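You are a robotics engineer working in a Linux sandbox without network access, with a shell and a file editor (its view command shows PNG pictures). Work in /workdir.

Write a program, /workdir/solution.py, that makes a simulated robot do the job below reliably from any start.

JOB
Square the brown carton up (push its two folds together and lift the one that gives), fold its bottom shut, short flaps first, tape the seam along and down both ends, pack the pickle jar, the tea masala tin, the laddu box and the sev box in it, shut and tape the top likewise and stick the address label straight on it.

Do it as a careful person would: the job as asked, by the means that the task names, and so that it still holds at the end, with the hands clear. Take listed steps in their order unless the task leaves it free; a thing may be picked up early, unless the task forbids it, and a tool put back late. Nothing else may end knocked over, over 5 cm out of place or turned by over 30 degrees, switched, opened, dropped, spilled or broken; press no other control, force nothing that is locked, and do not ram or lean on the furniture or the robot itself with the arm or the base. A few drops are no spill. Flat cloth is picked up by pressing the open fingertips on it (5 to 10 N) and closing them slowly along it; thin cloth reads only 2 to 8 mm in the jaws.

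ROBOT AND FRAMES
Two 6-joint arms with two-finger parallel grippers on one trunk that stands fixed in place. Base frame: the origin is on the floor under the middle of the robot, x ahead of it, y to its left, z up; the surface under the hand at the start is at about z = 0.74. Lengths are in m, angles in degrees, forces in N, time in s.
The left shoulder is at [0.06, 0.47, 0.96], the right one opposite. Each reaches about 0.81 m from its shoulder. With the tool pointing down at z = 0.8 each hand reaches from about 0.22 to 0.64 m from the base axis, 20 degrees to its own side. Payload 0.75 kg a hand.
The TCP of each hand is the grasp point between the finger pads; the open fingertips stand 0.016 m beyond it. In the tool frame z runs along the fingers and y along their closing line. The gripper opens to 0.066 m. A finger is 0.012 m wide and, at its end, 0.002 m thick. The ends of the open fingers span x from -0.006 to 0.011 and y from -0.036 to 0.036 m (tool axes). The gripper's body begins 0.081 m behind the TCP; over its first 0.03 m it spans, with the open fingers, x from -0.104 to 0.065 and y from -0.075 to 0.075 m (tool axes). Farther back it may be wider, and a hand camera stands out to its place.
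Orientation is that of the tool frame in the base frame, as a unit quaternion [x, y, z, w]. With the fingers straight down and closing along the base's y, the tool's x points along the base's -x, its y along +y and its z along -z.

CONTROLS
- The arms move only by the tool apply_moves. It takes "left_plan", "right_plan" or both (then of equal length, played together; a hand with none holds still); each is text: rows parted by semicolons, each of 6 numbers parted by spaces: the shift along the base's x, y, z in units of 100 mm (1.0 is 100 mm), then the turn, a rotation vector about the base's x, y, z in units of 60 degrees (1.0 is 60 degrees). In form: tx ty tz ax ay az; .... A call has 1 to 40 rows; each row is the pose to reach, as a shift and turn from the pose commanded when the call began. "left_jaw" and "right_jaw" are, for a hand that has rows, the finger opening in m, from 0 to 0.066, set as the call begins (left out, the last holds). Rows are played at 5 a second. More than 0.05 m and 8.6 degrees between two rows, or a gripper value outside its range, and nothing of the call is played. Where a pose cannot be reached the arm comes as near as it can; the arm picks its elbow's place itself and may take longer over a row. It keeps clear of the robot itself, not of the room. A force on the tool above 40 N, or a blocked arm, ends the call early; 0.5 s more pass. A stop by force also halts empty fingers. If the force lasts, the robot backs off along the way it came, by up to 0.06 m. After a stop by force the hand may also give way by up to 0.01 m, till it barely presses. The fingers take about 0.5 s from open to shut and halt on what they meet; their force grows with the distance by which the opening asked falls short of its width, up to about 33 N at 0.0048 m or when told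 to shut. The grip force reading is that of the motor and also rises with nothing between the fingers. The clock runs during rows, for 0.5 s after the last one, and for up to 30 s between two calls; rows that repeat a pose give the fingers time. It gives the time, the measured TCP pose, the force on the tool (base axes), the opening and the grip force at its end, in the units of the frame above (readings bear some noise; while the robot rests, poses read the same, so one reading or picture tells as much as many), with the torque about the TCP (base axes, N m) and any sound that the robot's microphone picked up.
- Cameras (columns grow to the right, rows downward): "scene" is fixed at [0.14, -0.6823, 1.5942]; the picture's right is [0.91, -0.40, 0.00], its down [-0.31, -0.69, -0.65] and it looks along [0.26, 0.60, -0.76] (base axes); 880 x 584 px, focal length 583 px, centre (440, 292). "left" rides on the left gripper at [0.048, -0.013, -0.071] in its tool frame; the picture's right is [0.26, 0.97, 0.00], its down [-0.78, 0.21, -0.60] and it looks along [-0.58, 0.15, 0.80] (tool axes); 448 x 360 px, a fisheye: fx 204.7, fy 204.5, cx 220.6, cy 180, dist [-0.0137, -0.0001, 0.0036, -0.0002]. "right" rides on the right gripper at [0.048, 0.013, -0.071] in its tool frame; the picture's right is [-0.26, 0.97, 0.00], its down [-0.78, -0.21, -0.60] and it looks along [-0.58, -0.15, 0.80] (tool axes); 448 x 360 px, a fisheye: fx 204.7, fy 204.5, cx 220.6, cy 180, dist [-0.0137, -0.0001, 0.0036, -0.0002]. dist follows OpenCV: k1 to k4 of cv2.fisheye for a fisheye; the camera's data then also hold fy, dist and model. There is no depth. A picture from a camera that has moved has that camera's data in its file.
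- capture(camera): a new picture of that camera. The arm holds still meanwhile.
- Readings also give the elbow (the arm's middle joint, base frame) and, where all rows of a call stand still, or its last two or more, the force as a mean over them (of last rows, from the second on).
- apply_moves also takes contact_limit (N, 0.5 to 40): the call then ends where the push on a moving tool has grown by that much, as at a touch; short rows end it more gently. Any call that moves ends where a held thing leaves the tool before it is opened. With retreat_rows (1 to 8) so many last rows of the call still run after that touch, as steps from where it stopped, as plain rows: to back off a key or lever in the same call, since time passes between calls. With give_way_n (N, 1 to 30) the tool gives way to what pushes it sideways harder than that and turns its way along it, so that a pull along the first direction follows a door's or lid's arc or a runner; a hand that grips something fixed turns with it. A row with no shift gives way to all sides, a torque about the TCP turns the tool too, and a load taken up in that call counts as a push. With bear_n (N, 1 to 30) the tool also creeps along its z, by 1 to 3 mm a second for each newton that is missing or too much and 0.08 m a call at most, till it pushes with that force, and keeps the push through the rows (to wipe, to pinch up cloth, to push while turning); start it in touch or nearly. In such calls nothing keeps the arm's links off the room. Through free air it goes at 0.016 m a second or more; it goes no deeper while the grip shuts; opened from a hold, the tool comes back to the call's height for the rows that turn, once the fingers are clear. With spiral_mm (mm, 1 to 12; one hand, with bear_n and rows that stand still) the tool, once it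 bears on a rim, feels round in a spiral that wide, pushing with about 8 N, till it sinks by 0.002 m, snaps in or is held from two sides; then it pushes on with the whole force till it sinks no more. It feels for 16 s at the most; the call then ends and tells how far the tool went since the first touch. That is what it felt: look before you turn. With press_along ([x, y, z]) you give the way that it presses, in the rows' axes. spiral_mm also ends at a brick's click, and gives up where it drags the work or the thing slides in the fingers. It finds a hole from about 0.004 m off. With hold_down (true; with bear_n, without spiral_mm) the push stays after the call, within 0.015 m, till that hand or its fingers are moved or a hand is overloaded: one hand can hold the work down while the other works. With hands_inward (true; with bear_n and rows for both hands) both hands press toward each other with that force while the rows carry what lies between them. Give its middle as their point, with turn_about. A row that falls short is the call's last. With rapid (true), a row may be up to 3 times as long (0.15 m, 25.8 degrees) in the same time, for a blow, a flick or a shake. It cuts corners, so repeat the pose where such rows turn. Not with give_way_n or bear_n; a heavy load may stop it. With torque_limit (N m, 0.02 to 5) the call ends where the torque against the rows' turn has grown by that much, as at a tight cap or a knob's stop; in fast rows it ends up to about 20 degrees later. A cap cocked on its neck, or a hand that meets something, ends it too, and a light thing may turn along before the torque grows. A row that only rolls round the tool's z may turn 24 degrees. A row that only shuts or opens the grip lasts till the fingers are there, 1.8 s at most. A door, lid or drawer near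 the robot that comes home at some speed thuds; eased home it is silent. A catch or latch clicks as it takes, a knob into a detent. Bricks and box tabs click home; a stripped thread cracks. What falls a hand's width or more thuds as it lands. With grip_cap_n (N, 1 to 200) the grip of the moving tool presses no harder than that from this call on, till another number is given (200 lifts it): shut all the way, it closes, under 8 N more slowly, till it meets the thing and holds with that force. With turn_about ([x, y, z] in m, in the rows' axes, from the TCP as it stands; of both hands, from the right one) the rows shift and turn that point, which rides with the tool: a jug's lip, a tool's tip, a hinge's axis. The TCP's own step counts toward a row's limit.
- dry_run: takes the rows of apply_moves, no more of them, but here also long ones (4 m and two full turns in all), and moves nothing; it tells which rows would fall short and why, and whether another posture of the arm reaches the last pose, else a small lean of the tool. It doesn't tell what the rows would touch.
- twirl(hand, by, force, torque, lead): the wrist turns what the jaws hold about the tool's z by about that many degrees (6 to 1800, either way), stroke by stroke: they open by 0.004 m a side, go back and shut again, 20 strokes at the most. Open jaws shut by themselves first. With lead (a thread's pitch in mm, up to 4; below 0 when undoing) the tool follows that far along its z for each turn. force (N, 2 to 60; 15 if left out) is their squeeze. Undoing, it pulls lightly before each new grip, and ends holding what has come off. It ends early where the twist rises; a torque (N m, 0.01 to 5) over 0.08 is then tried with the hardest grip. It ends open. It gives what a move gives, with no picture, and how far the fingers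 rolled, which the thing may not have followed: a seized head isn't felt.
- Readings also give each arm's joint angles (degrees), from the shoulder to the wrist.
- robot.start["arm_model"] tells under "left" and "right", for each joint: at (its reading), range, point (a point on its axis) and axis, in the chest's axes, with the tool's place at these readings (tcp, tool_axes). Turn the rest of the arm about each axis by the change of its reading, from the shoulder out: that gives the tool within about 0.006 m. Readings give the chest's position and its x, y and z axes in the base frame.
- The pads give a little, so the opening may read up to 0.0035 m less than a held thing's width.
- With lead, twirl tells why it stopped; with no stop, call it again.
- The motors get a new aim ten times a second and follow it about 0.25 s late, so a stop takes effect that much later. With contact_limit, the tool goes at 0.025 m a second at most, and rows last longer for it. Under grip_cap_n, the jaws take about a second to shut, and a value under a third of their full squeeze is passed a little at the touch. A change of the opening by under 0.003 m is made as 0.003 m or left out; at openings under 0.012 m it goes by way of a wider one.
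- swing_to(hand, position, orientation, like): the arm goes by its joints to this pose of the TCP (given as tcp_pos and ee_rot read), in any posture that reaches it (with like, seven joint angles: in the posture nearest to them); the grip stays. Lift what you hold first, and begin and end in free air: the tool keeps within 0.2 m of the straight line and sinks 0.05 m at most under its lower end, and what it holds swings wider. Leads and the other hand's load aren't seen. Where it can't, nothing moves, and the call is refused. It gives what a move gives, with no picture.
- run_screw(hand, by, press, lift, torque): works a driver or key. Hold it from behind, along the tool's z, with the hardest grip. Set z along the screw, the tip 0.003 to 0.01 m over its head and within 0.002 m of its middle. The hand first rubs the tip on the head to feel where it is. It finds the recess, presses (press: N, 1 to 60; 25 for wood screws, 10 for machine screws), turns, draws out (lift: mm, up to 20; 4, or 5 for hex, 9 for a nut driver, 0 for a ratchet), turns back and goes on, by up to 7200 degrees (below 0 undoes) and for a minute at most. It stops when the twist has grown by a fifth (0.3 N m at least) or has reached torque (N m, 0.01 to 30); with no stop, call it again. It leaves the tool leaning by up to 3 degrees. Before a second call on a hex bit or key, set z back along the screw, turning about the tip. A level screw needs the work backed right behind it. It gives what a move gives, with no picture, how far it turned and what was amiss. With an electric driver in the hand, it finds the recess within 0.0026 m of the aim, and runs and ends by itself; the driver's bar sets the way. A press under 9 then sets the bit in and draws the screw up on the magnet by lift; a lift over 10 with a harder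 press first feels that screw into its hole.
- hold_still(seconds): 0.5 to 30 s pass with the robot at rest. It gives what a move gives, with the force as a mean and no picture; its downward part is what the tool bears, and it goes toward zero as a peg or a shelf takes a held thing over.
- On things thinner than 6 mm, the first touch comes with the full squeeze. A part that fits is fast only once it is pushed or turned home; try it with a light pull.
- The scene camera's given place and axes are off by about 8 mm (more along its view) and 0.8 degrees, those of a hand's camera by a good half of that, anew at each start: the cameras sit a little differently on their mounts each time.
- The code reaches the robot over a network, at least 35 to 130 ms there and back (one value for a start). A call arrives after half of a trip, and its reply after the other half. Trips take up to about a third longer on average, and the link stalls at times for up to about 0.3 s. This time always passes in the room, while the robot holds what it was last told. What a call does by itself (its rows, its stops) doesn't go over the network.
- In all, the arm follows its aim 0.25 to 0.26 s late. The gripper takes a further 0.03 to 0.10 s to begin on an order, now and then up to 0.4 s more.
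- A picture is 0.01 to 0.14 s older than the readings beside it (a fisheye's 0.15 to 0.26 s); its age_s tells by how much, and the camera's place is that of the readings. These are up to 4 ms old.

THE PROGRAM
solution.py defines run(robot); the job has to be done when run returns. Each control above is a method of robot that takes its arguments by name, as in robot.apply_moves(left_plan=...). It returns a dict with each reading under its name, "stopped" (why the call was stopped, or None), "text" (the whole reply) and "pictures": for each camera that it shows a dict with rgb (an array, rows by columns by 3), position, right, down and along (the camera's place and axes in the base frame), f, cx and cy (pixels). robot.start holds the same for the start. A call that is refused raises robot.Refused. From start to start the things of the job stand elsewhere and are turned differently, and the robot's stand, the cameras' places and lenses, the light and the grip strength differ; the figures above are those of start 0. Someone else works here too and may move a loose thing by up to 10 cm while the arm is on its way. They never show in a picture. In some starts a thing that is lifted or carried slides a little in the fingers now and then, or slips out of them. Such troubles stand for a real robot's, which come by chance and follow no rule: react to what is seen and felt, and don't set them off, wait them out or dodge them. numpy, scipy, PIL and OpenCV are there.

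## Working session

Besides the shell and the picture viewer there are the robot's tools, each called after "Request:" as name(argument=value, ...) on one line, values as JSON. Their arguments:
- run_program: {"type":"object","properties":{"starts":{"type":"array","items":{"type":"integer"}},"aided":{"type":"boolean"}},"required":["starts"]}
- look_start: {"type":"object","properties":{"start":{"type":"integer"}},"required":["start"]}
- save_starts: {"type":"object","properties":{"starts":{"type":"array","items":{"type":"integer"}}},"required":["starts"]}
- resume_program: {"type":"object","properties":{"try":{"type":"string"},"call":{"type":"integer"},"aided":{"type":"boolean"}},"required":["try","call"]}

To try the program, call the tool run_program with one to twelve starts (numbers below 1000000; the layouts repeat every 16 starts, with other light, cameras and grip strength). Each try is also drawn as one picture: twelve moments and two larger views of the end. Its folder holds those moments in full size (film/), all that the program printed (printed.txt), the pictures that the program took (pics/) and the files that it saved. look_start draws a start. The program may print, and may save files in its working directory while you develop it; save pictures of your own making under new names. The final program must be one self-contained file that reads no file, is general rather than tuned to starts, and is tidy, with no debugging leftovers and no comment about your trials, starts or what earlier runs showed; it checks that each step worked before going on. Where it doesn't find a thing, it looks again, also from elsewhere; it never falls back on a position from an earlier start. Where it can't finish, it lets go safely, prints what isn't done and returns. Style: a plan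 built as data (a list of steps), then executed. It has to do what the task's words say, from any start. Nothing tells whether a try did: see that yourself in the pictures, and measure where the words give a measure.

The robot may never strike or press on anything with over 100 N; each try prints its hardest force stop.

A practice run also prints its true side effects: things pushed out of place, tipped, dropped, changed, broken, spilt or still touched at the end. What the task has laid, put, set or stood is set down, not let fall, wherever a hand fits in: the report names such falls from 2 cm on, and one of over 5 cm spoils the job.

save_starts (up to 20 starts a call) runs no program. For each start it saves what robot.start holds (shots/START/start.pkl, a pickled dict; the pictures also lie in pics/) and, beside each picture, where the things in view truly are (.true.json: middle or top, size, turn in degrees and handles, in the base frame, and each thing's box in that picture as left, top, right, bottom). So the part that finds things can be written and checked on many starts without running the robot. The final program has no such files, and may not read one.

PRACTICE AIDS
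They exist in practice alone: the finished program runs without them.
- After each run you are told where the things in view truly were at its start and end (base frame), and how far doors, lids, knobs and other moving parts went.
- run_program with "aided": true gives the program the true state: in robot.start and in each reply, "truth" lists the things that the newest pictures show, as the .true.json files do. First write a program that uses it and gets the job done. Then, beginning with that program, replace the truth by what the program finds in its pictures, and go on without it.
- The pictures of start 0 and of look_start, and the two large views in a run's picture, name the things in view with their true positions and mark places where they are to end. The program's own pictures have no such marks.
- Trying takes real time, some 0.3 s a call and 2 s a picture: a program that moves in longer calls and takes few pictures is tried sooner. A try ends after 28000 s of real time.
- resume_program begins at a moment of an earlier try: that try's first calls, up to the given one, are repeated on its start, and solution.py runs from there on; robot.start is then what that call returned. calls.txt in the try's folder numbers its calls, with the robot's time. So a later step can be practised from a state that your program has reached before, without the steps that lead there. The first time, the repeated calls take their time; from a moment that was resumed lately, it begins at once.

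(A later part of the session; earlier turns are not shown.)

```bash
cd /workdir; cat src/c_rig.py
```

```text
def friction_band(q):
    """How far each joint's order must lead its angle, in degrees, to move it backward and forward."""
    lever = (np.linalg.norm(UPPER_ARM) * np.sin(np.radians(q[1] + 11.2)) + FOREARM * np.sin(np.radians(q[1] + q[2]))) / 0.55
    half = vec(0.25, 0.4 + 1.0 * lever, 0.55, 0.22, 0.3, 0.2)
    middle = vec(0, -0.6 * lever, 0, 0, 0, 0)
    return middle - half, middle + half


AMPLE, CRAMPED = 0.02, -0.008

# A part of a hand's way: its poses, the opening of its jaws, the things its fingers may meet and those left out of account.
Leg = namedtuple("Leg", "poses width touch ignore", defaults=[(), ()])


class Rig:
    """Moves the two arms along paths given in true coordinates, and takes pictures."""

    def __init__(self, robot):
        self.robot = robot
        self.state = robot.start
        self.errors = {hand: ArmErrors(hand) for hand in HANDS}
        self.aim, self.wish, self.lead = {}, {}, {hand: np.zeros(6) for hand in HANDS}
        self.load = {hand: np.zeros((0, 4)) for hand in HANDS}
        self.solids = {"table": [block((0.7, 0, TABLE - 0.1), (1.04, 2.0, 0.2))],
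                       "trunk": [block((-0.1, 0, 0.63), (0.55, 1.4, 0.41))],
                       "leaflet": [block((0.1, 0, 0.15), (0.2, 0.5, 0.34)).placed(Pose((0.61, 0, TABLE), turn(Y, 30)))]}
        for hand in HANDS:
            self.sync(hand)

    def read(self, hand):
        return Pose(self.state[hand + "_tcp_pos"], Rotation.from_quat(self.state[hand + "_ee_rot"]).as_matrix())

    def joints(self, hand):
        return np.delete(np.array(self.state[hand + "_joint angles"], float), 2)

    def width(self, hand):
        return self.state[hand + "_width"]

    def force(self, hand):
        return np.array(self.state[hand + "_ft_force"], float)

    def pose(self, hand):
        """Where the tool truly is."""
        return self.errors[hand].true_pose(self.read(hand), self.joints(hand))

    def true_joints(self, hand):
        return self.wish[hand] + self.errors[hand].values[:6]

    def goal(self, hand):
        """Where the tool was last told to be."""
        return chain(hand, self.true_joints(hand))[2]

    def sync(self, hand):
        """Takes the arm's present place as the one it was told, so that the next move makes up for the rest."""
        self.wish[hand] = joints_for(hand, self.read(hand))[0]
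        self.aim[hand] = chain(hand, self.wish[hand] + self.lead[hand])[2]

    def move(self, left=None, right=None, speed=0.12, spin=35.0, jaws=None, rest=0, by_joints=False, free=True,
             **options):
        """Takes the hands through waypoints in step with each other.

        free names the hands that end in free air (True: all that move)."""
        ways = {hand: [way] if isinstance(way, Pose) else list(way)
                for hand, way in zip(HANDS, (left, right)) if way is not None}
        free = list(ways) if free is True else free or ()
        for hand in jaws or ():
            ways.setdefault(hand, [self.goal(hand)])
        count = max(len(way) for way in ways.values())
        ways = {hand: [self.goal(hand)] + way + [way[-1]] * (count - len(way)) for hand, way in ways.items()}
        rows = self._orders(self._paced(ways, min(speed / 5, 0.04), min(spin / 5, 7.0), by_joints))
        rows += [rows[-1]] * rest
        options.update({hand + "_jaw": float(np.clip(width, 0, 0.066)) for hand, width in (jaws or {}).items()})
        size = int(np.ceil(len(rows) / np.ceil(len(rows) / 40)))
        for first in range(0, len(rows), size):
            self._play(rows[first:first + size], options)
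        LOG('   mv', self.robot.n, *[(h[0], (self.goal(h).to(self.pose(h)) * np.repeat([1000, 57.3], 3)).round(0).astype(int).tolist(), self.force(h).round(0).astype(int).tolist()) for h in ways])
        for hand in free:
            self.sync(hand)

    def wait(self, seconds):
        self.state = self.robot.hold_still(seconds=seconds)

    def balls(self, hand, angles=None, width=None):
        """The balls that cover an arm and its load at each of a series of true joint angles."""
        angles = [self.true_joints(hand)] if angles is None else angles
        on_tool = np.r_[self.load[hand], hand_balls(hand, self.width(hand) if width is None else width)]
        return np.array([arm_balls(hand, q, on_tool) for q in angles])

    def gaps(self, balls, touch=(), ignore=()):
        """For each set of balls, its least gap to the things in the room. Fingers and load may touch some of them."""
        least = np.full(len(balls), 1.0)
        for name, solids in self.solids.items():
            part = balls[:, -BEHIND_FINGERS:] if name in touch else balls
            for solid in solids if name not in ignore else ():
                least = np.minimum(least, (solid.distance(part[..., :3]) - part[..., 3]).min(1))
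        return least

    def leeway(self, hand, angles):
        """How many degrees true joint angles, and their readings, keep from the joints' limits."""
        both = np.array([angles, angles - self.errors[hand].values[:6]])
        return min((both - JOINT_RANGE[:, 0]).min(), (JOINT_RANGE[:, 1] - both).min())

    def ease(self, hand, poses):
        """The joint angles along poses, and how far they keep from all limits, reckoned as a length."""
        angles, spare = (np.array(part) for part in zip(*(joints_for(hand, pose) for pose in poses)))
        limits = min(self.leeway(hand, angles) - 2, angles[:, 4].min() - 15, 60 - np.abs(np.diff(angles, axis=0)).max(initial=0))
        return angles, min(0.6 * (spare.min() - 0.004), 0.002 * limits)

    def sweep(self, hand, leg):
        return self.balls(hand, self.ease(hand, leg.poses)[0], leg.width)

    def room(self, hand, legs, beside=None):
        """The least gap that an arm keeps along legs: to things, to its own limits and to the balls beside it."""
        least = AMPLE
        for leg in legs:
            angles, slack = self.ease(hand, leg.poses)
            if slack < 0:
                return slack - 0.1
            balls = self.balls(hand, angles, leg.width)
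            least = min(least, slack, self.gaps(balls, leg.touch, leg.ignore).min())
            if beside is not None:
                least = min(least, apart(balls[:, None], beside).min() - 0.012)
        return least - 0.002 * np.abs(angles[:, [3, 5]]).max() / 90

    def ranked(self, hand, options, legs, cost=None, beside=None):
        """A hand's options with their worth, best first. legs(hand, *option) gives the way that one stands for."""
        worths = [self.room(hand, legs(hand, *option), beside) - (cost(*option) if cost else 0) for option in options]
        return [(worths[i], options[i]) for i in np.argsort(worths)[::-1]]

    def choose(self, hand, options, legs, cost=None, beside=None):
        """The option that leaves a hand most room, beside the other arm as it stands or as given."""
        beside = self.balls(other(hand)) if beside is None else beside
        worth, option = self.ranked(hand, list(options), legs, cost, beside)[0]
        LOG('  choose', caller(), hand, round(worth, 4), option, explain(self, hand, legs(hand, *option), beside))
        if worth + (cost(*option) if cost else 0) < CRAMPED:
            raise Failure(f"the {hand} hand has no room")
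        return option

    def best_pair(self, options, legs, cost=None):
        """The most room that both hands can have, also between them on their last legs, and the options that give it."""
        options = options if isinstance(options, dict) else dict.fromkeys(HANDS, list(options))
        best = [[(worth, option, self.sweep(hand, legs(hand, *option)[-1]))
                 for worth, option in self.ranked(hand, list(options[hand]), legs, cost)[:30]] for hand in HANDS]

        def least(a, b):
            return min(a[0], b[0], apart(a[2], b[2]).min() - 0.012)
        pair = max(product(*best), key=lambda pair: least(*pair) + 0.1 * (pair[0][0] + pair[1][0]))
        LOG('  choose', caller(), round(least(*pair), 4), [(round(p[0], 4), p[1], explain(self, h, legs(h, *p[1]))) for h, p in zip(HANDS, pair)])
        return least(*pair), {hand: choice[1] for hand, choice in zip(HANDS, pair)}

    def choose_pair(self, options, legs, cost=None):
        room, pair = self.best_pair(options, legs, cost)
        if room < CRAMPED:
            raise Failure("the hands have no room")
        return pair

    def back_off(self, *hands):
        """Takes hands a short way out of what they are at: backward and upward, as far as there is room for that."""
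        def legs(hand, *direction):
            return [Leg([self.goal(hand).shifted(distance * unit(direction)) for distance in (0.02, 0.045)], self.width(hand))]
        ways = {}
        for hand in hands:
            usual = unit(Z - self.goal(hand).R[:, 2])
            directions = [tuple(usual)] + [way for way in product((-1, 0, 1), (-1, 0, 1), (0, 0.5, 1.5)) if any(way)]
            best = self.ranked(hand, directions, legs, lambda *way: -0.01 * unit(way) @ usual, self.balls(other(hand)))[0][1]
            ways[hand] = legs(hand, *best)[0].poses[-1]
        self.move(**ways, speed=0.1)

    def travel(self, left=None, right=None, jaws=None, speed=0.25, spin=42.0, rest=0):
        """Takes the hands through free air to poses, round whatever stands in the way."""
        targets = {hand: pose for hand, pose in zip(HANDS, (left, right)) if pose is not None}
        widths = {hand: (jaws or {}).get(hand, self.width(hand)) for hand in HANDS}
        ends = {hand: (self.true_joints(hand), joints_for(hand, targets[hand])[0] if hand in targets
                       else self.true_joints(hand)) for hand in HANDS}
        for margin in (0.022, 0.01):
            for routes in self._routes(ends, widths, margin):
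                LOG('  narrow route') if margin < 0.02 else None
                ways = {hand: [chain(hand, q)[2] for q in routes[hand][1:]] for hand in targets}
                return self.move(**ways, jaws=jaws, speed=speed * min(1, 60 * margin), spin=spin, rest=rest, by_joints=True)
        raise Failure("there is no free way for the " + " and ".join(targets) + " arm")

    def _routes(self, ends, widths, margin):
        """Series of joint angles from start to end for both arms that keep clear of everything."""
        dice = np.random.default_rng(0)

        def sweep(hand, route):
            share = np.linspace(0, 1, 13)[:, None]
            return self.balls(hand, np.concatenate([a + share * (b - a) for a, b in zip(route, route[1:])]), widths[hand])

        def clear(gaps, *sweeps):
            strides = sum(np.linalg.norm(np.diff(balls[:, -BEHIND_FINGERS - 1], axis=0), axis=1) for balls in sweeps)
            gain = 5.5 * margin * np.r_[0, np.cumsum(strides)]
            first, last = (min(0.7 * gap, gap - 0.003) for gap in gaps[[0, -1]])
            return (gaps >= np.minimum(np.minimum(first + gain, last + gain[-1] - gain), margin)).all()

        def detours(hand):
            start, end = ends[hand]
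            yield [start, start + (end - start) / 3, end + (start - end) / 3, end]
            if np.abs(end - start).max() > 1.0:
                for size in np.linspace(0.03, 0.25, 150):
                    vias = []
                    for q, far in ((start, end), (end, start)):
                        pose = chain(hand, q + dice.uniform(0, 0.3) * (far - q) * dice.integers(2))[2]
                        pose = pose.shifted(size * (dice.normal(size=3) * 0.4 + Z * dice.random())).ahead(-size * dice.random())
                        angles, slack = self.ease(hand, [pose])
                        vias += [angles[0]] if slack > 0.016 else []
                    if len(vias) == 2:
                        yield [start, *vias, end]

        found = {hand: [] for hand in HANDS}
        sources = {hand: detours(hand) for hand in HANDS}
        for _ in range(150):
            for hand in HANDS:
                route = next(sources[hand], None)
                balls = None if route is None else sweep(hand, route)
                if route is not None and clear(self.gaps(balls), balls):
                    found[hand].append((route, balls))
                    for partner, others in found[other(hand)][:6]:
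                        if clear(apart(balls, others) - 0.015, balls, others):
                            yield {hand: route, other(hand): partner}

    def _paced(self, ways, stride, swing, by_joints):
        """True joint angles at even paces along the ways."""
        dense = {hand: [way[0]] for hand, way in ways.items()}
        for hand, way in ways.items():
            q = self.true_joints(hand)
            for b in way[1:]:
                start, q = q, joints_for(hand, b)[0]
                parts = np.linspace(0, 1, 25)[1:] if by_joints else [1.0]
                dense[hand] += [chain(hand, start + t * (q - start))[2] if t < 1 else b for t in parts]
        costs = np.max([[max(a.gap(b)[0] / stride, a.gap(b)[1] / swing, 1e-6) for a, b in zip(way, way[1:])]
                        for way in dense.values()], axis=0)
        clock = np.r_[0, np.cumsum(costs)]
        ticks = np.linspace(0, clock[-1], int(np.ceil(clock[-1])) + 1)[1:]
        paces = {hand: [self.true_joints(hand)] for hand in ways}
        for place in np.interp(ticks, clock, np.arange(len(clock))):
            for hand, way in dense.items():
                i = min(int(place), len(way) - 2)
                pose = way[i].nudged((place - i) * way[i].to(way[i + 1]))
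                q, spare = joints_for(hand, pose)
                if spare < 0.001 or self.leeway(hand, q) < 0 or np.abs(q - paces[hand][-1]).max() > 45:
                    LOG('   path', hand, q.round(0), round(spare, 4))
                    raise Failure(f"the {hand} arm can't follow its path")
                paces[hand].append(q)
        return paces

    def _orders(self, paces):
        """Rows of (pose to order, angles wished, lead), with each joint led by what its friction takes."""
        rows = [{hand: (self.aim[hand], self.wish[hand], self.lead[hand]) for hand in paces}]
        for k in range(1, len(next(iter(paces.values())))):
            row = {}
            for hand, angles in paces.items():
                wish = angles[k] - self.errors[hand].values[:6]
                lead = np.clip(rows[-1][hand][2] + 4 * (angles[k] - angles[k - 1]), *friction_band(wish))
                row[hand] = (chain(hand, wish + lead)[2], wish, lead)
            last = rows[-1]
            parts = int(np.max([np.array(last[hand][0].gap(row[hand][0])) / (0.048, 8.3) for hand in row])) + 1
            rows += [{hand: (last[hand][0].nudged(t * last[hand][0].to(row[hand][0])), *row[hand][1:]) for hand in row}
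                     for t in np.arange(1, parts + 1) / parts]
        return rows[1:]

    def _play(self, rows, options):
        scale = np.repeat([10.0, 3 / np.pi], 3)
        plans = {hand + "_plan": ";".join(" ".join(f"{v:.5f}" for v in self.aim[hand].to(row[hand][0]) * scale)
                                          for row in rows) for hand in rows[0]}
        self.state = self.robot.apply_moves(**plans, **options)
        stopped = self.state["stopped"] or ("out of reach" if "out of reach" in self.state["text"] else None)
        for hand, last in rows[-1].items():
            self.aim[hand], self.wish[hand], self.lead[hand] = last
            if stopped:
                self.lead[hand] = np.zeros(6)
                self.sync(hand)
        if stopped:
            raise (Slipped if "left the tool" in stopped else Failure)("a move was " + stopped.split(";")[0])

    def view(self, camera):
        view = View(self.robot.capture(camera=camera)["pictures"][camera])
        if camera in HANDS:
            view.read, view.joints = view.pose, self.joints(camera)
            view.pose = self.errors[camera].true_camera(view.read, view.joints)
        for hand in HANDS:
            q = self.joints(hand) + self.errors[hand].values[:6]
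            view.hide(arm_balls(hand, q, hand_balls(hand, self.width(hand))) + (0, 0, 0, 0.004))
        return view
```

```bash
cd /workdir; cat src/f_carton.py src/g_things.py
```

```text
# ---------------------------------------------------------------- the erected carton

WALLS = ("near", "far", "left", "right")
FLAPS = tuple(wall + " flap" for wall in WALLS)
PANELS = WALLS + FLAPS + tuple(wall + " foot" for wall in WALLS)
HINGES = vec(0.048, 0.048, 0.044, 0.044)
PANEL_HALVES = np.array([(span / 2 + BOARD / 2, BOARD / 2, hinge) for span, hinge in zip((LENGTH, LENGTH, WIDTH, WIDTH), HINGES)]
                        + [(span / 2 - 0.003, BOARD / 2, FLAP / 2) for span in (LENGTH, LENGTH, WIDTH, WIDTH)] * 2)


class Carton(namedtuple("Carton", "x y yaw corner near far left right roll under lift", defaults=[0.0] * 7)):
    """The carton on the table. Its x runs along it toward the robot's right, its z toward the end being worked on.

    corner is the angle between two walls (90: square); near, far, left and right are the angles of the flaps at the
    working end and under is that of the other four (90: shut). With a roll of 0 it stands, working end up; with
    one of 90 it lies, that end toward the robot."""

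    def but(self, **changes):
        return self._replace(**changes)

    def toward(self, end, share):
        return Carton(*(np.array(self) + share * (np.array(end) - np.array(self))))

    def shut(self):
        return Carton(*self[:3], *[90.0] * 5, *self[8:])

    @property
    def is_shut(self):
        return self == self.shut()

    def flipped(self):
        """The same lying carton, reckoned from its other end."""
        return Carton(self.x, self.y, self.yaw, 180 - self.corner, *[self.under] * 4, self.roll + 180, 90.0)

    @cached_property
    def _panels(self):
        """The middles and axes of walls and flaps in the carton's frame; y points out of a panel's outer face."""
        c, s = cos_sin(self.corner)
        out = np.array([-Y, Y, (-s, c, 0), (s, -c, 0)])
        along = out[:, [1, 0, 2]] * (1, -1, 0)
        walls = np.array([(-c * WIDTH, -s * WIDTH, 0), (c * WIDTH, s * WIDTH, 0), -X * LENGTH, X * LENGTH]) / 2 + out * BOARD / 2
        middles, axes = [walls], [np.stack([along, out, np.tile(Z, (4, 1))], 2)]
        for end, angles in ((Z, self[4:8]), (-Z, [self.under] * 4)):
            c, s = cos_sin(np.array(angles)[:, None])
            middles.append(walls + HINGES[:, None] * end + FLAP / 2 * (end * c - out * s))
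            axes.append(np.stack([along * end[2], out * c + end * s, end * c - out * s], 2))
        return np.concatenate(middles), np.concatenate(axes)

    @cached_property
    def pose(self):
        R = turn(Z, self.yaw) @ turn(X, self.roll)
        middles, axes = self._panels
        lowest = (middles @ R[2] - (np.abs(R[2] @ axes) * PANEL_HALVES).sum(1)).min()
        return Pose((self.x, self.y, TABLE + self.lift - lowest), R)

    @property
    def top(self):
        """The frame in the middle of the working end, on the level of the long flaps' hinges."""
        return self.pose.ahead(HINGES[0])

    def panel(self, name):
        return self.pose @ Pose(*(part[PANELS.index(name)] for part in self._panels))

    def flap(self, wall, angle=None):
        """The frame on the hinge of a flap of the working end, z toward its free edge."""
        return (self if angle is None else self.but(**{wall: angle})).panel(wall + " flap").ahead(-FLAP / 2)

    def solids(self):
        middles, axes = self._panels
        return [Solid(Pose(p, R), half, colour="card") for p, R, half in zip(self.pose @ middles, self.pose.R @ axes, PANEL_HALVES)]

    def points(self):
        """Points spread over all its panels."""
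        grid = np.array(list(product(np.linspace(-1, 1, 7), [0], np.linspace(-1, 1, 4))))
        return np.concatenate([solid.pose @ (grid * solid.half) for solid in self.solids()])


def roam(views, carton):
    """The carton, shifted and turned to where it accounts for most of the pictures."""
    shifts = np.arange(-0.12, 0.121, 0.03)
    places = np.array(carton[:3]) + list(product(shifts, shifts, range(-45, 46, 15)))
    return max((Carton(*place, *carton[3:]) for place in places if place[0] < 0.56), key=lambda each: overlap(views, each.solids()))


def flap_angle(views, carton, wall, expected):
    """The angle of a flap that the pictures bear out best. Inside the carton's outline, only its free edge tells."""
    angles = np.arange(-75, 91, 3.0)
    solids = [carton.but(**{wall: angle}).solids() for angle in angles]
    scores = np.array([overlap(views, each) for each in solids]) / 10 - 18 * ramp(np.abs(angles - expected), 5, 30)
    for i in np.flatnonzero(scores > scores.max() - 40):
        for view in views:
            for _, marks, _, _, weights in edge_finds(view, solids[i], 2.5, PANELS.index(wall + " flap")):
                scores[i] += np.nansum(np.minimum(4 * weights[marks[:, 2] > 0.034], 2) - 0.5)
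    return angles[scores.argmax()]


def track_carton(views, guesses, rigid=False):
    """The carton as the pictures show it, starting from the likeliest of the guesses, and how well it fits."""
    steps = vec(0.02, 0.02, 8, 8, 20, 20, 20, 20)

    def varied(carton, values):
        return Carton(*values, *carton[len(values):])

    def search(guess):
        def score(values):
            carton = varied(guess, values)
            strain = np.abs((np.array(carton[:8]) - guess[:8]) / steps) @ (0, 0, 0, 4, 60, 60, 60, 60)
            return overlap(views, carton.solids()) - strain - 50 * max(max(carton[4:8]) - 92, 0)
        free = 3 if rigid or guess.is_shut else 4 if guess.roll else 8
        values, best = climb(score, np.r_[climb(score, guess[:3], steps[:3])[0], guess[3:free]], steps[:free])
        return best, free, varied(guess, values)

    def refined(rough):
        values, quality = fit_edges(views, lambda values: varied(rough, values).solids(), rough[:min(free, 4)], steps[:min(free, 4)] / 3)
        return varied(rough, values), quality
    _, free, carton = max(search(guess) for guess in guesses)
    for _ in range(2 * (free == 8)):
        carton = refined(carton)[0]
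        for wall in WALLS:
            carton = carton.but(**{wall: flap_angle(views, carton, wall, getattr(guesses[0], wall))})
    return refined(carton)


# ---------------------------------------------------------------- the other things

JAR, TIN, LADDU, SEV = GOODS = ("pickle jar", "tea masala tin", "laddu box", "sev box")
GUN, LABEL = "tape gun", "address label"
TRAY = TABLE + 0.004
LABEL_SIZE = vec(0.114, 0.076, 0.0006)

# The hand that looks after a thing, the height of its frame at rest, the turns it may have and its parts from the bottom up.
Thing = namedtuple("Thing", "hand level yaws parts")
THINGS = {
    JAR: Thing("left", TRAY + 0.036, [0], [drum((0, 0, 0), 0.026, 0.072), drum((0, 0, 0.029), 0.0225, 0.014, "red")]),
    TIN: Thing("left", TRAY + 0.035, [0], [drum((0, 0, 0), 0.028, 0.07), drum((0, 0, 0.03), 0.028, 0.01, "green")]),
    LADDU: Thing("left", TRAY + 0.02, [0, 60, 120], [block((0, 0, 0), (0.05, 0.085, 0.04), "pink")]),
    SEV: Thing("left", TRAY + 0.0225, [0, 60, 120], [block((0, 0, 0), (0.045, 0.08, 0.045), "blue")]),
    GUN: Thing("right", TABLE + 0.029, [-30, -10, 10, 30], [
        block((-0.02, 0.008, 0), (0.066, 0.042, 0.052)), block((-0.11, 0.04, -0.027), (0.16, 0.06, 0.004)),
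        Solid(Pose((-0.235, 0.034, -0.001), turn(Y, 90)), (0.014, 0.011, 0.065), 0.006, "red"),
        drum((-0.11, 0.0605, 0), 0.052, 0.048, "orange"), drum((-0.11, 0.0605, 0.0235), 0.0365, 0.002, "red")]),
    LABEL: Thing("right", TABLE + 0.075, [-30, -10, 10, 30], [
        block((-0.03, 0, -0.004), (0.008, 0.1, 0.006)), block((0.0275, 0, -0.038), (0.107, 0.117, 0.074), "slate"),
        block((0, 0, 0), LABEL_SIZE, "white")]),
}
ZONES = {"left": (vec(0.46, 0.33), (0.2, 0.26)), "right": (vec(0.44, -0.38), (0.24, 0.26))}


def parts_at(name, pose):
    return [part.placed(pose) for part in THINGS[name].parts]


def focus(name):
    """The middle of the parts by which a thing is known, in its own frame."""
    return np.mean([part.pose.p for part in THINGS[name].parts if part.colour], axis=0)


def find_thing(views, name, near=None, reach=0.12):
    """Where a thing rests, within reach of a pose or anywhere on its side of the table, and how well it fits there."""
    thing = THINGS[name]
    middle, half = (near @ focus(name), (reach, reach)) if near else ZONES[thing.hand]

    def pose(x, y, yaw, z=thing.level):
        return flat_pose(x, y, yaw, z) @ Pose(focus(name) * (-1, -1, 0))

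    def score(values):
        return overlap(views, parts_at(name, pose(*values))) if (np.abs(values[:2] - middle[:2]) < np.add(half, 0.06)).all() else -np.inf
    grid = product(*(middle[i] + np.arange(-half[i], half[i] + 0.001, 0.02) for i in (0, 1)),
                   thing.yaws if reach else [heading(near.R[:, 0])])
    rough = max((climb(score, start, (0.015, 0.015, 15)) for start in sorted(grid, key=score)[-4:]), key=lambda c: c[1])[0]
    values, quality = fit_edges(views, lambda values: parts_at(name, pose(*values)), (*rough, thing.level), vec(0.01, 0.01, 10, 0.003))
    return pose(*values[:3], np.clip(values[3], thing.level - 0.007, thing.level + 0.005)), quality


def find_held(view, name, expected, pivot, spread):
    """The pose of a thing in the hand, given how far it may have shifted in its own axes and turned about a point of it."""
    def pose(values):
        return expected @ Pose(pivot).nudged(values) @ Pose(-pivot)
    rough = climb(lambda values: overlap([view], parts_at(name, pose(values))) - 3 * np.sum((values / spread) ** 2),
                  np.zeros(6), spread)[0]
    values, quality = fit_edges([view], lambda values: parts_at(name, pose(values)), rough, spread)
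    return pose(values), quality


def find_table_edge(views):
    """A point of the table's front edge and the direction from it across the table."""
    edge = []
    for view in views:
        table, points = from_above(view, view.colours["table"] * (1 - view.hidden), TABLE, (0.29, 0.0), (0.13, 0.4), 0.004)
        seen = from_above(view, 1.0 - view.hidden, TABLE, (0.29, 0.0), (0.13, 0.4), 0.004)[0] > 0.99
        for column, shown, line in zip(table.T > 0.5, seen.T, points.swapaxes(0, 1)):
            first = int(np.argmax(np.convolve(column, np.ones(5), "valid") == 5))
            if first > 3 and shown[first - 4:first].all():
                edge.append(line[first])
    if len(edge) < 20:
        return None
    edge = np.array(edge)
    lines = [Pose(point, turn(Z, yaw)) for point in edge[::4] for yaw in np.arange(-20, 20.1, 2)]
    return max(lines, key=lambda line: (np.abs((edge - line.p) @ line.R[:, 0]) < 0.005).sum())
```

```bash
cd /workdir; cat src/h_job.py src/j_carry.py
```

```text
# ---------------------------------------------------------------- what is known, and looking

class Job(Rig):
    """The rig together with what is known of the things round it."""

    def __init__(self, robot):
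        super().__init__(robot)
        self.mounts = {hand: self.read(hand).inv() @ View(robot.start["pictures"][hand]).pose for hand in HANDS}
        self.carton = self.edge = None
        self.views = []
        self.guesses = []
        self.places = {}
        self.homes = {}
        self.held = {}
        self.attempt = 0
        self.fold_offset = 0.0

    def note_carton(self, carton):
        self.carton = carton
        self.solids.update({name: [solid] for name, solid in zip(PANELS, carton.solids())})

    def note_thing(self, name, pose):
        self.places[name] = pose
        self.solids[name] = parts_at(name, pose)

    def note_held(self, hand, name, grip, balls):
        """Takes note of a thing in a hand: the tool's pose in the thing's frame, and balls that cover the thing."""
        self.held[hand] = (name, grip)
        self.load[hand] = np.c_[grip.inv() @ balls[:, :3], balls[:, 3]]
        if name != LABEL:
            self.solids.pop(name, None)

    def note_let_go(self, hand):
        self.held.pop(hand, None)
        self.load[hand] = np.zeros((0, 4))

    def holds(self, name):
        return self.held.get(THINGS[name].hand, [None])[0] == name

    def open_jaws(self, *hands):
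        return {hand: 0.066 for hand in hands if hand not in self.held}

    def carton_room(self, carton):
        """The least gap between the carton, were it so, and the things round it or the edge of the table."""
        points = carton.points()
        gaps = [solid.distance(points).min() for name, solids in self.solids.items()
                if name not in PANELS + ("table",) for solid in solids]
        feet = points[points[:, 2] < TABLE + 0.008]
        return min(gaps + list((feet - self.edge.p) @ self.edge.R[:, 0] + 0.04))

    def vantage(self, hand, target, azimuth, dip, distance, beside=None):
        """A tool pose from which the hand's camera sees a target, looking about that way and that far down."""
        def legs(hand, swing, rise, roll, further):
            R = turn(Z, azimuth + swing) @ turn(Y, dip + rise) @ turn(X, roll)
            camera = tool(target - (distance + further) * R[:, 0], R[:, 0], -R[:, 2]) @ Pose(R=turn(X, -22))
            return [Leg([camera @ self.mounts[hand].inv()], 0.066)]
        options = product((0, -20, 20), (0, -12, 12), range(-150, 151, 30), (0, 0.05))
        option = self.choose(hand, options, legs, lambda swing, rise, roll, further: 1e-4 * (abs(swing) + abs(rise)) + 0.05 * further, beside)
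        return legs(hand, *option)[0].poses[0]

    def peek(self, hand, target, azimuth, dip, distance):
        self.travel(**{hand: self.vantage(hand, target, azimuth, dip, distance)}, jaws=self.open_jaws(hand), rest=2)
        return self.view(hand)

    def look(self, *guesses):
        """Looks at the carton with both hands, if need be from several sides, and takes note of how it is."""
        guesses = guesses or tuple(dict.fromkeys([self.carton, *self.guesses]))
        self.guesses += guesses
        self.note_carton(guesses[0])
        target, views = self.carton.pose.p + 0.02 * Z, []
        for swing, dip, distance in ((0, 52, 0.28), (20, 65, 0.3), (-20, 42, 0.33)):
            poses, beside = {}, np.array([[(0, 0, 0, 0)]])
            for hand in HANDS:
                azimuth = heading(target - shoulder(hand)) - SIDE[hand] * swing
                poses[hand] = self.vantage(hand, target, azimuth, dip, distance, beside)
                beside = self.sweep(hand, Leg([poses[hand]], 0.066))
            self.travel(**poses, jaws=self.open_jaws(*HANDS), rest=2)
            views += [self.view(hand) for hand in HANDS]
            carton, quality = track_carton(views, guesses)
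            if quality < 0.38:
                carton, quality = track_carton(views, [roam(views, guess) for guess in guesses])
            if quality >= 0.38:
                self.note_carton(carton)
                self.views, self.guesses = views, [carton]
                return carton
        raise Failure("the carton can't be made out")

    def scan(self, hand, dip=75):
        """Pictures that between them show a hand's side of the table."""
        targets = [vec(x, ZONES[hand][0][1], TABLE + 0.04) for x in (0.41, 0.55)]
        return [self.peek(hand, target, heading(target - shoulder(hand)), dip, 0.3) for target in targets]

    def find(self, name):
        """Looks for a thing close up where it was, else on its whole side of the table, and takes note of it."""
        hand = THINGS[name].hand
        for dip in (75, 60, 85):
            near, quality = self.places.get(name), 0.0
            if near:
                target = near @ focus(name)
                pose, quality = find_thing([self.peek(hand, target, heading(target - shoulder(hand)), dip, 0.2)], name, near)
            if quality < 0.5:
                pose, quality = find_thing(self.scan(hand, dip), name)
            if quality > 0.42:
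                self.note_thing(name, pose)
                if near and np.linalg.norm(pose @ focus(name) - target) < 0.04:
                    return pose
        raise Failure(f"the {name} can't be found")

    def confirm(self, name):
        """Makes sure, from where the hand is, that a thing still rests where it did. Returns its pose."""
        known = self.places[name]
        pose, quality = find_thing([self.view(THINGS[name].hand)], name, known, 0)
        if quality < 0.42 or np.linalg.norm(pose @ focus(name) - known @ focus(name)) > 0.02:
            raise Failure(f"the {name} isn't where it was")
        self.note_thing(name, pose)
        return pose

    def glance(self, *hands):
        """The carton as it looks from where the hands are, how well it fits and how far it has shifted."""
        carton, quality = track_carton([self.view(hand) for hand in hands], [self.carton], rigid=True)
        return carton, quality, carton.pose.gap(self.carton.pose)[0]

    def confirm_carton(self, *hands):
        """Makes sure that the carton is still where it was, and takes note of its exact place."""
        carton, quality, shift = self.glance(*hands)
        if quality > 0.35 and shift < 0.015:
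            self.note_carton(carton)
        elif self.attempt < 2 or quality > 0.55:
            raise Failure("the carton isn't where it was")

    def mind_carton(self):
        """Stops short if the carton has clearly been moved."""
        _, quality, shift = self.glance(*HANDS)
        if quality > 0.45 and shift > 0.025 and self.attempt < 3:
            raise Failure("the carton has been moved")

    def park(self, *hands):
        away = [hand for hand in hands if self.goal(hand).gap(parked(hand))[0] > 0.03]
        if away:
            self.travel(**{hand: parked(hand) for hand in away})


def attitudes(out, leans, sways=range(-45, 46, 15), rolls=range(0, 360, 45)):
    """Options for a hand that points down: the way out, its lean toward that and across it, and its roll."""
    return list(product([heading(out)], leans, sways, rolls))


def attitude(azimuth, lean, sway, roll):
    return turn(Z, azimuth) @ turn(X, -sway) @ turn(Y, lean) @ turn(Z, roll) @ turn(Y, 180)


def tips_at(point, R):
    """The tool's pose with the middle of its fingertips at a point."""
    return Pose(point, R).ahead(-0.016)


def calibrate(job):
    """Looks at the flat carton from many sides with both hands, and so learns its place and the arms' errors."""
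    rough, score = max((search_flat(job.view(camera)) for camera in ("scene", "right")), key=lambda find: find[1])
    sightings, views = [], []
    for hand in HANDS[::-1]:
        job.park(other(hand))
        for pose in survey_poses(hand, rough.p, job.mounts[hand]):
            if sum(sighting["hand"] == hand for sighting in sightings) < 7:
                job.move(**{hand: pose}, speed=0.2, spin=40, by_joints=True, rest=2)
                views.append((hand, job.view(hand)))
                sightings += filter(None, [sight_flat(views[-1][1], hand)])
    if min(sum(sighting["hand"] == hand for sighting in sightings) for hand in HANDS) < 4:
        raise Failure("the flat carton can't be made out")
    errors, flat, misfits = solve_errors(sightings, sightings[-1]["rough"])
    LOG('calibrated', flat.p, heading(flat.R[:, 0]), misfits.round(1), [errors[h].values for h in HANDS])
    if (misfits > 8).sum() > 2:
        raise Failure("the pictures of the flat carton don't agree")
    job.errors = errors
    for hand, view in views:
        view.pose = errors[hand].true_camera(view.read, view.joints)
    job.edge = find_table_edge([view for _, view in views])
    if job.edge is None:
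        raise Failure("the edge of the table can't be made out")
    job.note_carton(Carton(*flat.p[:2], heading(flat.R[:, 0]), 2.0, roll=90.0))


def survey(job):
    """Finds the goods, the tape gun and the label."""
    for hand in HANDS:
        views = job.scan(hand)
        for name in (name for name, thing in THINGS.items() if thing.hand == hand):
            pose, quality = find_thing(views, name)
            if quality > 0.25:
                job.note_thing(name, pose)
            if quality < 0.5:
                job.find(name)
    middle = np.mean([job.places[name].p for name in GOODS], axis=0)
    job.solids["tray"] = [block((0, 0, 0.006), (0.215, 0.215, 0.012)).placed(flat_pose(*middle[:2], heading(job.places[LADDU].R[:, 0])))]


# ---------------------------------------------------------------- carrying and turning the carton

def pinch(carton, wall, slant, flip, along, depth=0.016, away=0.0):
    """The tool's pose with its pads on a flap, the hand slanting along the hinge. An away of 1 draws it off the flap."""
    return carton.flap(wall) @ tool(vec(along, 0, FLAP - depth), turn(Y, slant) @ -Z, Y * flip).ahead(-away * (0.024 + 1.3 * depth))


def lifted(start, end, lift):
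    return [start.toward(end, share).but(lift=lift * min(1, 8 * share, 8 * (1 - share))) for share in np.linspace(0, 1, 17)]


def free_spot(job, carton, xs, ys):
    """The carton at that one of the places where it has room, the first of each being the handiest."""
    return max((carton.but(x=x, y=y) for x, y in product(xs, ys)),
               key=lambda c: min(job.carton_room(c), 0.02) - 0.2 * np.hypot(c.x - xs[0], c.y - ys[0]))


def lying_spot(job, carton):
    return free_spot(job, carton.but(yaw=-90.0), (0.435, 0.45), (0.0, 0.02, -0.02, 0.04, -0.04))


def carrying(job, end):
    """The room that the hands have to carry the carton by its short flaps, their grips and the carton's way."""
    start = job.carton
    way = [start.toward(start.but(left=0.0, right=0.0), share) for share in (0, 0.33, 0.67)]
    way += lifted(start.but(left=0.0, right=0.0), end.but(left=0.0, right=0.0), 0.015)

    def legs(hand, *option):
        poses = [pinch(carton, hand, *option) for carton in way[:1] + way[3::2]]
        return [Leg([pinch(start, hand, *option, 1), poses[0]], 0.03, [hand + " flap"]), Leg(poses, 0.0, ignore=PANELS)]
    options = product(range(-60, 61, 10), (1, -1), (-0.03, -0.015, 0, 0.015, 0.03), (0.016, 0.007)[:1 + bool(start.roll)])
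    return *job.best_pair(options, legs, lambda slant, flip, along, depth: 0.1 * abs(along) + 0.3 * (0.016 - depth)), way


def carry(job, end):
    """Takes the carton by its two short flaps and sets it down elsewhere."""
    start = job.carton
    room, grips, way = carrying(job, end)
    if room < CRAMPED:
        raise Failure("the hands have no room to carry the carton")

    def hands(carton, away=0.0):
        return {hand: pinch(carton, hand, *grips[hand], away) for hand in HANDS}
    job.travel(**hands(start, 1), jaws=dict.fromkeys(HANDS, 0.034), rest=2)
    job.mind_carton()
    job.move(**hands(start, 0.8), speed=0.06, rest=1)
    job.move(**hands(start), speed=0.05, rest=1)
    job.move(jaws=dict.fromkeys(HANDS, 0.0), rest=4, free=False)
    if min(map(job.width, HANDS)) < 0.0012:
        raise Failure("a short flap was missed")
    job.guesses.append(way[-1])
    job.move(**{hand: [hands(carton)[hand] for carton in way] for hand in HANDS}, speed=0.08, spin=25, rest=1, free=False)
    job.note_carton(way[-1])
    job.move(jaws=dict.fromkeys(HANDS, 0.03), rest=3)
    job.back_off(*HANDS)
    carton = job.look(way[-1], start)
    if carton.roll != end.roll or carton.pose.gap(way[-1].pose)[0] > 0.025 or abs(carton.yaw - end.yaw) > 10:
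        raise Failure("the carton isn't where it was to be set")


def stand_up(job):
    """Stands the carton, working end up, clear of the goods and yet with all of it in the left arm's reach."""
    y = np.clip(min(job.places[name].p[1] for name in GOODS) - 0.225, -0.03, 0.01)
    x = min(0.375, 0.39 + 1.7 * y)
    end = free_spot(job, job.carton.but(roll=0.0, yaw=-90.0), (x, x - 0.015, x + 0.015), (y, y - 0.02, y + 0.02))
    if job.carton.roll and carrying(job, end)[0] < 0.003:
        carry(job, lying_spot(job, job.carton))
    carry(job, end)


def hug(carton, hand, splay, slant, flip, gap):
    """The tool's pose with open jaws astride a near upright edge, the edge of one pad on the end wall."""
    near = -X * SIDE[hand]
    c, s = cos_sin(splay)
    along = -(Y * s + near * c) * cos_sin(slant)[0] - Z * cos_sin(slant)[1]
    pose = tool(near * 0.041 + Y * (BOARD / 2 + gap) + Z * 0.008, along, (near * s - Y * c) * flip)
    return carton.panel(hand) @ pose @ Pose((0.006 * np.sign(pose.R[1, 0]), 0.033 * flip, -0.016))


def hugging(job):
    """The room that the hands have to take the carton between them and lay it down, their grips and the carton's way."""
    start = job.carton
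    way = lifted(start, lying_spot(job, start.but(roll=-90.0)), 0.008)

    def legs(hand, *option):
        return [Leg([hug(start, hand, *option, 0.008).ahead(-0.04), hug(start, hand, *option, 0)], 0.066, PANELS),
                Leg([hug(carton, hand, *option, -0.016) for carton in way[::2]], 0.066, ignore=PANELS)]
    return *job.best_pair(product((45, 50, 55), range(20, 51, 5), (1, -1)), legs,
                          lambda splay, slant, flip: 1e-4 * (abs(splay - 55) + abs(slant - 35))), way


def shove(job, distance):
    """Pushes the standing carton toward its far side with the open right hand."""
    carton, wall = job.carton, job.carton.panel("near")

    def legs(hand, *form):
        way = [tips_at(wall @ vec(0, out, -0.035), attitude(*form)) for out in (0.025, 0.007 - distance)]
        return [Leg(way[:1], 0.066), Leg(way, 0.066, ignore=PANELS)]
    way = legs("right", *job.choose("right", attitudes(wall.R[:, 1], (25, 35, 45), [0], (0, 180)), legs))[1].poses
    job.travel(right=way[0], jaws={"right": 0.066}, rest=1)
    job.move(right=way[1], speed=0.05, rest=1)
    job.move(right=way[0])
    x, y, _ = carton.pose @ (distance * Y)
    job.look(carton.but(x=x, y=y))


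def tip_over(job):
    """Takes the carton between both hands and lays it down, its taped end away from the robot."""
    if job.carton.roll:
        return
    room, grips, way = hugging(job)
    if room < 0.004:
        shove(job, 0.05)
        room, grips, way = hugging(job)
    if room < CRAMPED:
        raise Failure("the hands have no room to tip the carton over")
    start, end = way[0], way[-1]
    job.guesses += [end.flipped(), end.but(roll=0.0)]

    def hands(carton, gap, back=0.0):
        return {hand: hug(carton, hand, *grips[hand], gap).ahead(-back) for hand in HANDS}
    job.travel(**hands(start, 0.008, 0.04), jaws=dict.fromkeys(HANDS, 0.066), rest=2)
    job.mind_carton()
    job.move(**hands(start, 0.008), speed=0.05, rest=1)
    job.move(**hands(start, -0.016), speed=0.03, rest=2, free=False)
    job.move(**{hand: [hands(carton, -0.016)[hand] for carton in way] for hand in HANDS}, speed=0.07, spin=25, rest=1, free=False)
    job.move(**hands(end, 0.008), speed=0.05)
    job.note_carton(end.flipped())
    job.back_off(*HANDS)
    if job.look(end.flipped(), start.toward(end.but(roll=0.0), 0.3)).roll == 0:
        raise Failure("the carton did not tip over")
```

```bash
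cd /workdir; cat src/l_tape.py src/z_plan.py
```

```text
# ---------------------------------------------------------------- taping

# The gun's frame lies on its roller's axis, x toward its nose. In the hand its nose sinks till its tail finds a rest.
GUN_GRIP = tool(vec(-0.19, 0.034, -0.004), turn(Y, -48) @ -Z, -Y)
SUNK_GRIP = GUN_GRIP.turned(Y, -5).shifted(-0.003 * Z)
GUN_ROLL = vec(-0.11, 0.06, 0)
GUN_BALLS = np.array([(0, 0, z, 0.014) for z in (-0.014, 0.014)] + [(-0.037, 0.005, z, 0.022) for z in (-0.008, 0.008)]
                     + [(-0.11 + 0.028 * c, 0.06 + 0.028 * s, 0, 0.031) for c, s in map(cos_sin, range(0, 360, 60))]
                     + [(x, 0.005, -0.015, 0.018) for x in (-0.07, -0.1, -0.13, -0.16)]
                     + [(x, 0.034, 0, 0.017) for x in (-0.18, -0.215, -0.25, -0.284)])

# Where the roller is sent, along the seam and above the hinges, and the gun's lean. What lies inside the carton gives the push.
TO_FIRST_END = ((0.14, -0.042, -12),)
UP_FIRST_END = ((0.12, -0.042, -12), (0.078, -0.042, -12), (0.078, -0.049, -12), (0.078, 0.0, -12), (0.122, -0.008, -10))
ONTO_SEAM = ((0.125, 0.024, -3), (0.092, 0.024, 3), (0.09, -0.008, 4), (0.04, -0.008, 6))
ALONG_SEAM = ((0.0, -0.008, 8), (-0.05, -0.009, 10), (-0.1, -0.009, 12))
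ROUND_LAST_EDGE = ((-0.1, 0.026, 20), (-0.12, 0.026, 45), (-0.138, 0.018, 60), (-0.135, -0.011, 65), (-0.106, -0.011, 65),
                   (-0.096, 0.005, 65), (-0.135, -0.002, 65))
DOWN_LAST_END = ((-0.135, -0.02, 65), (-0.096, -0.02, 65), (-0.096, -0.042, 65))
CUT = ((-0.098, -0.045, 52), (-0.098, -0.048, 42), (-0.1, -0.05, 34), (-0.15, -0.05, 42))

# How far the carton may slide along the base's x, and turn, while its flaps are folded.
DRIFTS = ((0.0, -1), (0.016, 6))


def gun_way(carton, stops, grip):
    poses = []
    for x, z, lean in stops:
        nose = turn(Y, -lean) @ -Z
        poses.append(carton.top @ Pose((x, 0, z), np.column_stack([nose, np.cross(-Y, nose), -Y])) @ grip)
    return poses


def pressing(carton, x, y, heights, *form):
    """A hand's way down onto a point of the carton's top."""
    return [tips_at(carton.top @ vec(x, y, z), attitude(*form)) for z in heights]


def drawn_gun(job, place):
    """The room that the hand has at the gun's handle, and the place to which its jaws turn the gun for that."""
    def legs(hand, yaw):
        return [Leg([place.turned(Z, yaw, place @ GUN_ROLL) @ GUN_GRIP], 0.062, ignore=(GUN, "table"))]
    room, (yaw,) = job.ranked("right", [(yaw,) for yaw in range(-10, 11, 5)], legs, lambda yaw: 5e-4 * abs(yaw))[0]
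    return room, place.turned(Z, yaw, place @ GUN_ROLL)


def bring_to_tape(job):
    """Carries the carton to where the gun can be led over its whole seam and down both ends."""
    start = job.carton
    stops = TO_FIRST_END + ONTO_SEAM[::3] + ALONG_SEAM[2:] + ROUND_LAST_EDGE[1:3] + DOWN_LAST_END[::2] + CUT[2:]

    def worth(carton):
        room = min(job.carton_room(carton) + 0.008, AMPLE)
        if room > 0.008:
            job.note_carton(carton)
            job.note_let_go("right")
            room = min(room, drawn_gun(job, job.places[GUN])[0] + 0.005)
            job.load["right"] = np.c_[SUNK_GRIP.inv() @ GUN_BALLS[:, :3], GUN_BALLS[:, 3]]
            drifted = [carton.but(x=carton.x + shift, yaw=carton.yaw + yaw) for shift, yaw in DRIFTS]
            room = min(room, job.room("right", [Leg(gun_way(each, stops, SUNK_GRIP), 0.022, ignore=PANELS + (GUN,)) for each in drifted]))
        return room - 0.04 * np.hypot(carton.x - 0.37, carton.y + 0.07)
    end = max((start.but(x=x, y=y, yaw=yaw, left=0.0, right=0.0) for x, y, yaw in product(
        np.arange(0.33, 0.43, 0.015), np.arange(-0.11, 0.04, 0.02), range(-42, -23, 3))), key=worth)
    LOG('  station', np.round(end[:3], 3), round(worth(end), 4))
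    job.note_let_go("right")
    job.note_carton(start)
    carry(job, end)


def take_gun(job):
    found = job.find(GUN)
    room, place = drawn_gun(job, found)
    LOG('  draw', round(room, 4), round(place.gap(found)[1]))
    if room < CRAMPED:
        raise Failure("the hand has no room at the gun")
    job.travel(right=(place @ GUN_GRIP).shifted(0.07 * Z), jaws={"right": 0.062}, rest=2)
    place = job.confirm(GUN) @ found.inv() @ place
    grip = place @ GUN_GRIP
    job.move(right=grip.shifted(0.03 * Z), rest=1)
    job.move(right=grip, speed=0.05, rest=1)
    job.move(jaws={"right": 0.0}, rest=5, free=False)
    if not 0.017 < job.width("right") < 0.027:
        raise Failure("the gun's handle was missed")
    job.homes.setdefault(GUN, place)
    job.note_held("right", GUN, SUNK_GRIP, GUN_BALLS)
    job.move(right=grip.shifted(0.07 * Z), speed=0.06, rest=2)


def gun_in_hand(job):
    """The tool's pose in the frame of the gun that it holds, as its camera shows it."""
    expected = job.pose("right") @ job.held["right"][1].inv()
    pose, quality = find_held(job.view("right"), GUN, expected, GUN_GRIP.p, vec(0.008, 0.002, 0.006, 0.02, 0.06, 0.01))
    if job.width("right") < 0.015:
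        raise Failure("the gun has slipped out of the hand")
    if quality > 0.4:
        job.note_held("right", GUN, pose.inv() @ job.pose("right"), GUN_BALLS)
    LOG('  grip', (GUN_GRIP.to(job.held["right"][1]) * np.repeat([1000, 57.3], 3)).round(1), round(quality, 2), job.width("right"))
    return job.held["right"][1]


def put_gun_back(job):
    """Lays the gun where it was found, and takes it up again if it comes to lie elsewhere."""
    home = job.homes[GUN]
    for _ in range(3):
        if not job.holds(GUN):
            take_gun(job)
        job.travel(right=(home @ GUN_GRIP).shifted(0.06 * Z), speed=0.15, spin=30, rest=2)
        grip = home @ Pose((gun_in_hand(job).p[0], *GUN_GRIP.p[1:]), GUN_GRIP.R)
        job.move(right=grip.shifted(0.03 * Z), speed=0.05, rest=1)
        with suppress(Slipped):
            job.move(right=grip, speed=0.025, rest=1, free=False)
        job.move(jaws={"right": 0.055}, rest=3)
        job.note_let_go("right")
        job.move(right=grip.shifted(0.08 * Z), rest=2)
        place, quality = find_thing([job.view("right")], GUN, home)
        job.note_thing(GUN, place if quality > 0.4 else job.find(GUN))
        place = job.places[GUN]
        if np.linalg.norm(place @ GUN_ROLL - home @ GUN_ROLL) < 0.02 and place.gap(home)[1] < 10:
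            return job.homes.pop(GUN)
    raise Failure("the gun won't lie where it did")


def tape_seam(job):
    """Lays one strip up one end, along the seam and down the other end, while the left hand holds the carton."""
    carton = job.carton
    shut = carton.shut()

    def lead(stops, free=False):
        job.move(right=gun_way(carton, stops, job.held["right"][1]), speed=0.05, spin=20, rest=1, free=free)

    def sweep(stops):
        return job.sweep("right", Leg(gun_way(carton, stops, job.held["right"][1]), 0.022))
    take_gun(job)
    job.travel(right=gun_way(carton, TO_FIRST_END, gun_in_hand(job))[0], speed=0.15, spin=30, rest=2)
    gun_in_hand(job)

    def hold(hand, x, *form):
        return [Leg(pressing(carton, x, 0, (0.075, 0.03, 0.0), *form), 0.066, PANELS, FLAPS)]
    forms = attitudes(-carton.top.R[:, 0], (20, 30, 40, 50), [0], (0, 180))
    x, *form = job.choose("left", [(x, *form) for x in (-0.01, -0.03) for form in forms], hold,
                          beside=sweep(UP_FIRST_END[-2:] + ONTO_SEAM))
    holding = pressing(carton, x, 0, (0.075, 0.03, -0.012), *form)
    job.travel(left=holding[0], jaws={"left": 0.066}, rest=1)
    job.move(left=holding[1:], speed=0.05, rest=1, free=False)
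    job.note_carton(shut)
    lead(TO_FIRST_END, free=True)
    lead(UP_FIRST_END)
    lead(ONTO_SEAM)

    def anchor(hand, x, *form):
        down = pressing(carton, x, 0.052, [0.006], *form)[0]
        return [Leg([down.ahead(-0.05), down], 0.04, PANELS)]
    forms = product(carton.yaw + np.arange(60, 121, 15), (25, 35, 45, 55), [0], (0, 180))
    x, *form = job.choose("left", [(x, *form) for form in forms for x in (-0.04, 0.0, 0.04)], anchor,
                          beside=sweep(ONTO_SEAM[-1:] + ALONG_SEAM + ROUND_LAST_EDGE[1::2] + CUT[2:3]))
    anchoring = anchor("left", x, *form)[0].poses
    job.move(left=holding[1], speed=0.06)
    job.travel(left=anchoring[0], jaws={"left": 0.04}, speed=0.15)
    job.move(left=[anchoring[1].shifted(0.006 * Z), anchoring[1].shifted(-0.016 * Z)], speed=0.05, rest=1, free=False)
    for stops in (ALONG_SEAM, ROUND_LAST_EDGE, DOWN_LAST_END, CUT):
        lead(stops)
    job.move(left=anchoring[::-1], speed=0.06)
    job.park("left")
    job.back_off("right")
    put_gun_back(job)
    job.look(shut)
    bare = bare_spots(job)
    if len(bare) > min(job.attempt, 2) or any(abs(spot) < 0.15 for spot in bare):
        job.note_carton(carton.but(x=job.carton.x, y=job.carton.y, yaw=job.carton.yaw))
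        raise Failure("the tape has gaps")


def tape_contrast(view, carton, spot):
    """How clearly a picture shows tape at a distance from the seam's middle; NaN if it doesn't show the spot."""
    down = max(abs(spot) - LENGTH / 2 - BOARD, 0)
    middle = carton.top @ vec(spot - np.sign(spot) * down, 0, BOARD / 2 - down)
    along, across, up = carton.top.R.T
    along, normal = (up, np.sign(spot) * along) if down else (along, up)
    offsets = np.array([(-0.038, -0.032), (-0.016, -0.01), (0.01, 0.016), (0.032, 0.038)])
    pixels = view.project(middle + offsets[..., None, None] * across + np.outer((-0.003, 0, 0.003), along))
    if unit(view.pose.p - middle) @ normal < 0.3 or not view.shows(pixels).all():
        return np.nan
    red, _, blue = (sample(view.rgb[..., i].astype(float), pixels).mean((1, 2)) for i in range(3))
    if blue[[0, 3]].max() > 215:
        return np.nan
    changes = [min(values[1] - values[0], values[2] - values[3]) for values in (np.log(red / (blue + 1)), np.log(blue + 1))]
    return max(changes)


def bare_spots(job):
    """The places along the seam and down the ends where pictures show card and none shows tape."""
    carton = job.carton
    views = job.views + [job.peek(hand, carton.top @ vec(end * 0.109, 0, -0.02), carton.yaw + swing, 38, 0.2)
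                         for hand, end, swing in (("left", -1, -15), ("right", 1, 140))]
    half = np.r_[np.arange(0.009, 0.1, 0.018), 0.121, 0.139, 0.158]
    contrasts = {spot: np.fmax.reduce([tape_contrast(view, carton, spot) for view in views]) for spot in np.r_[-half[::-1], half]}
    LOG('  tape', np.round(list(contrasts.values()), 2))
    return [spot for spot, contrast in contrasts.items() if contrast < 0.06]


# ---------------------------------------------------------------- the plan

def close_end(end):
    return [(f"bring the carton to the tape gun for its {end}", bring_to_tape),
            (f"fold the {end}'s short flaps", fold_short_flaps),
            (f"fold the {end}'s long flaps", fold_long_flaps),
            (f"tape the {end}", tape_seam)]


PLAN = [("find the flat carton", calibrate),
        ("find the other things", survey),
        ("square the carton up", square_up),
        ("stand it bottom up", stand_up),
        *close_end("bottom"),
        ("tip the carton over", tip_over),
        ("stand it on its bottom", stand_up),
        ("spread the short flaps", spread_flaps, "left", "right"),
        ("spread the long flaps", spread_flaps, "far", "near"),
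        *[(f"pack the {name}", pack, name) for name in GOODS],
        ("see that all is packed", check_packing),
        ("raise the long flaps", raise_flaps, "far", "near"),
        ("raise the short flaps", raise_flaps, "left", "right"),
        *close_end("top"),
        ("stick the label on", stick_label),
        ("press the label down", smooth_label),
        ("take the hands away", Job.park, *HANDS)]


def withdraw(job):
    """Lets go of the carton, puts back what the hands hold and takes them clear of everything."""
    job.wait(1.5)
    for hand in HANDS:
        job.sync(hand)
    for hand, (name, _) in list(job.held.items()):
        if name != LABEL and job.width(hand) < 0.012:
            job.note_let_go(hand)
            job.note_thing(name, job.places[name])
    empty = [hand for hand in HANDS if hand not in job.held]
    pinching = [hand for hand in empty if 0.0012 < job.width(hand) < 0.008]
    if empty:
        job.move(jaws={hand: 0.03 if hand in pinching else job.width(hand) + 0.012 for hand in empty}, rest=3, grip_cap_n=200)
    if pinching:
        with suppress(Failure):
            job.move(**{hand: job.goal(hand).ahead(-0.04) for hand in pinching}, speed=0.06)
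    job.back_off(*HANDS)
    if "left" in job.held:
        put_back(job)
    job.park("left")
    if job.holds(GUN):
        put_gun_back(job)
    job.park("right")


def carry_out(job, step, *arguments):
    """Does a step, starting afresh if it fails. Returns what stood in the way in the end, if anything."""
    for job.attempt in range(5):
        try:
            if job.attempt:
                withdraw(job)
                if job.carton:
                    job.look()
            step(job, *arguments)
            return None
        except Exception as failure:
            LOG(*troubled(job, failure))
            trouble = failure
    return trouble


def give_up(job, trouble, index):
    for _ in range(3):
        with suppress(Exception):
            withdraw(job)
            break
    print(f"Stopped, as {trouble}. Not done:", "; ".join(words for words, *_ in PLAN[index:]))


def run(robot):
    job = Job(robot)
    for index, (_, *step) in enumerate(PLAN):
        trouble = carry_out(job, *step)
        if trouble:
            return give_up(job, trouble, index)
    print("The carton is packed, taped and labelled.")
```

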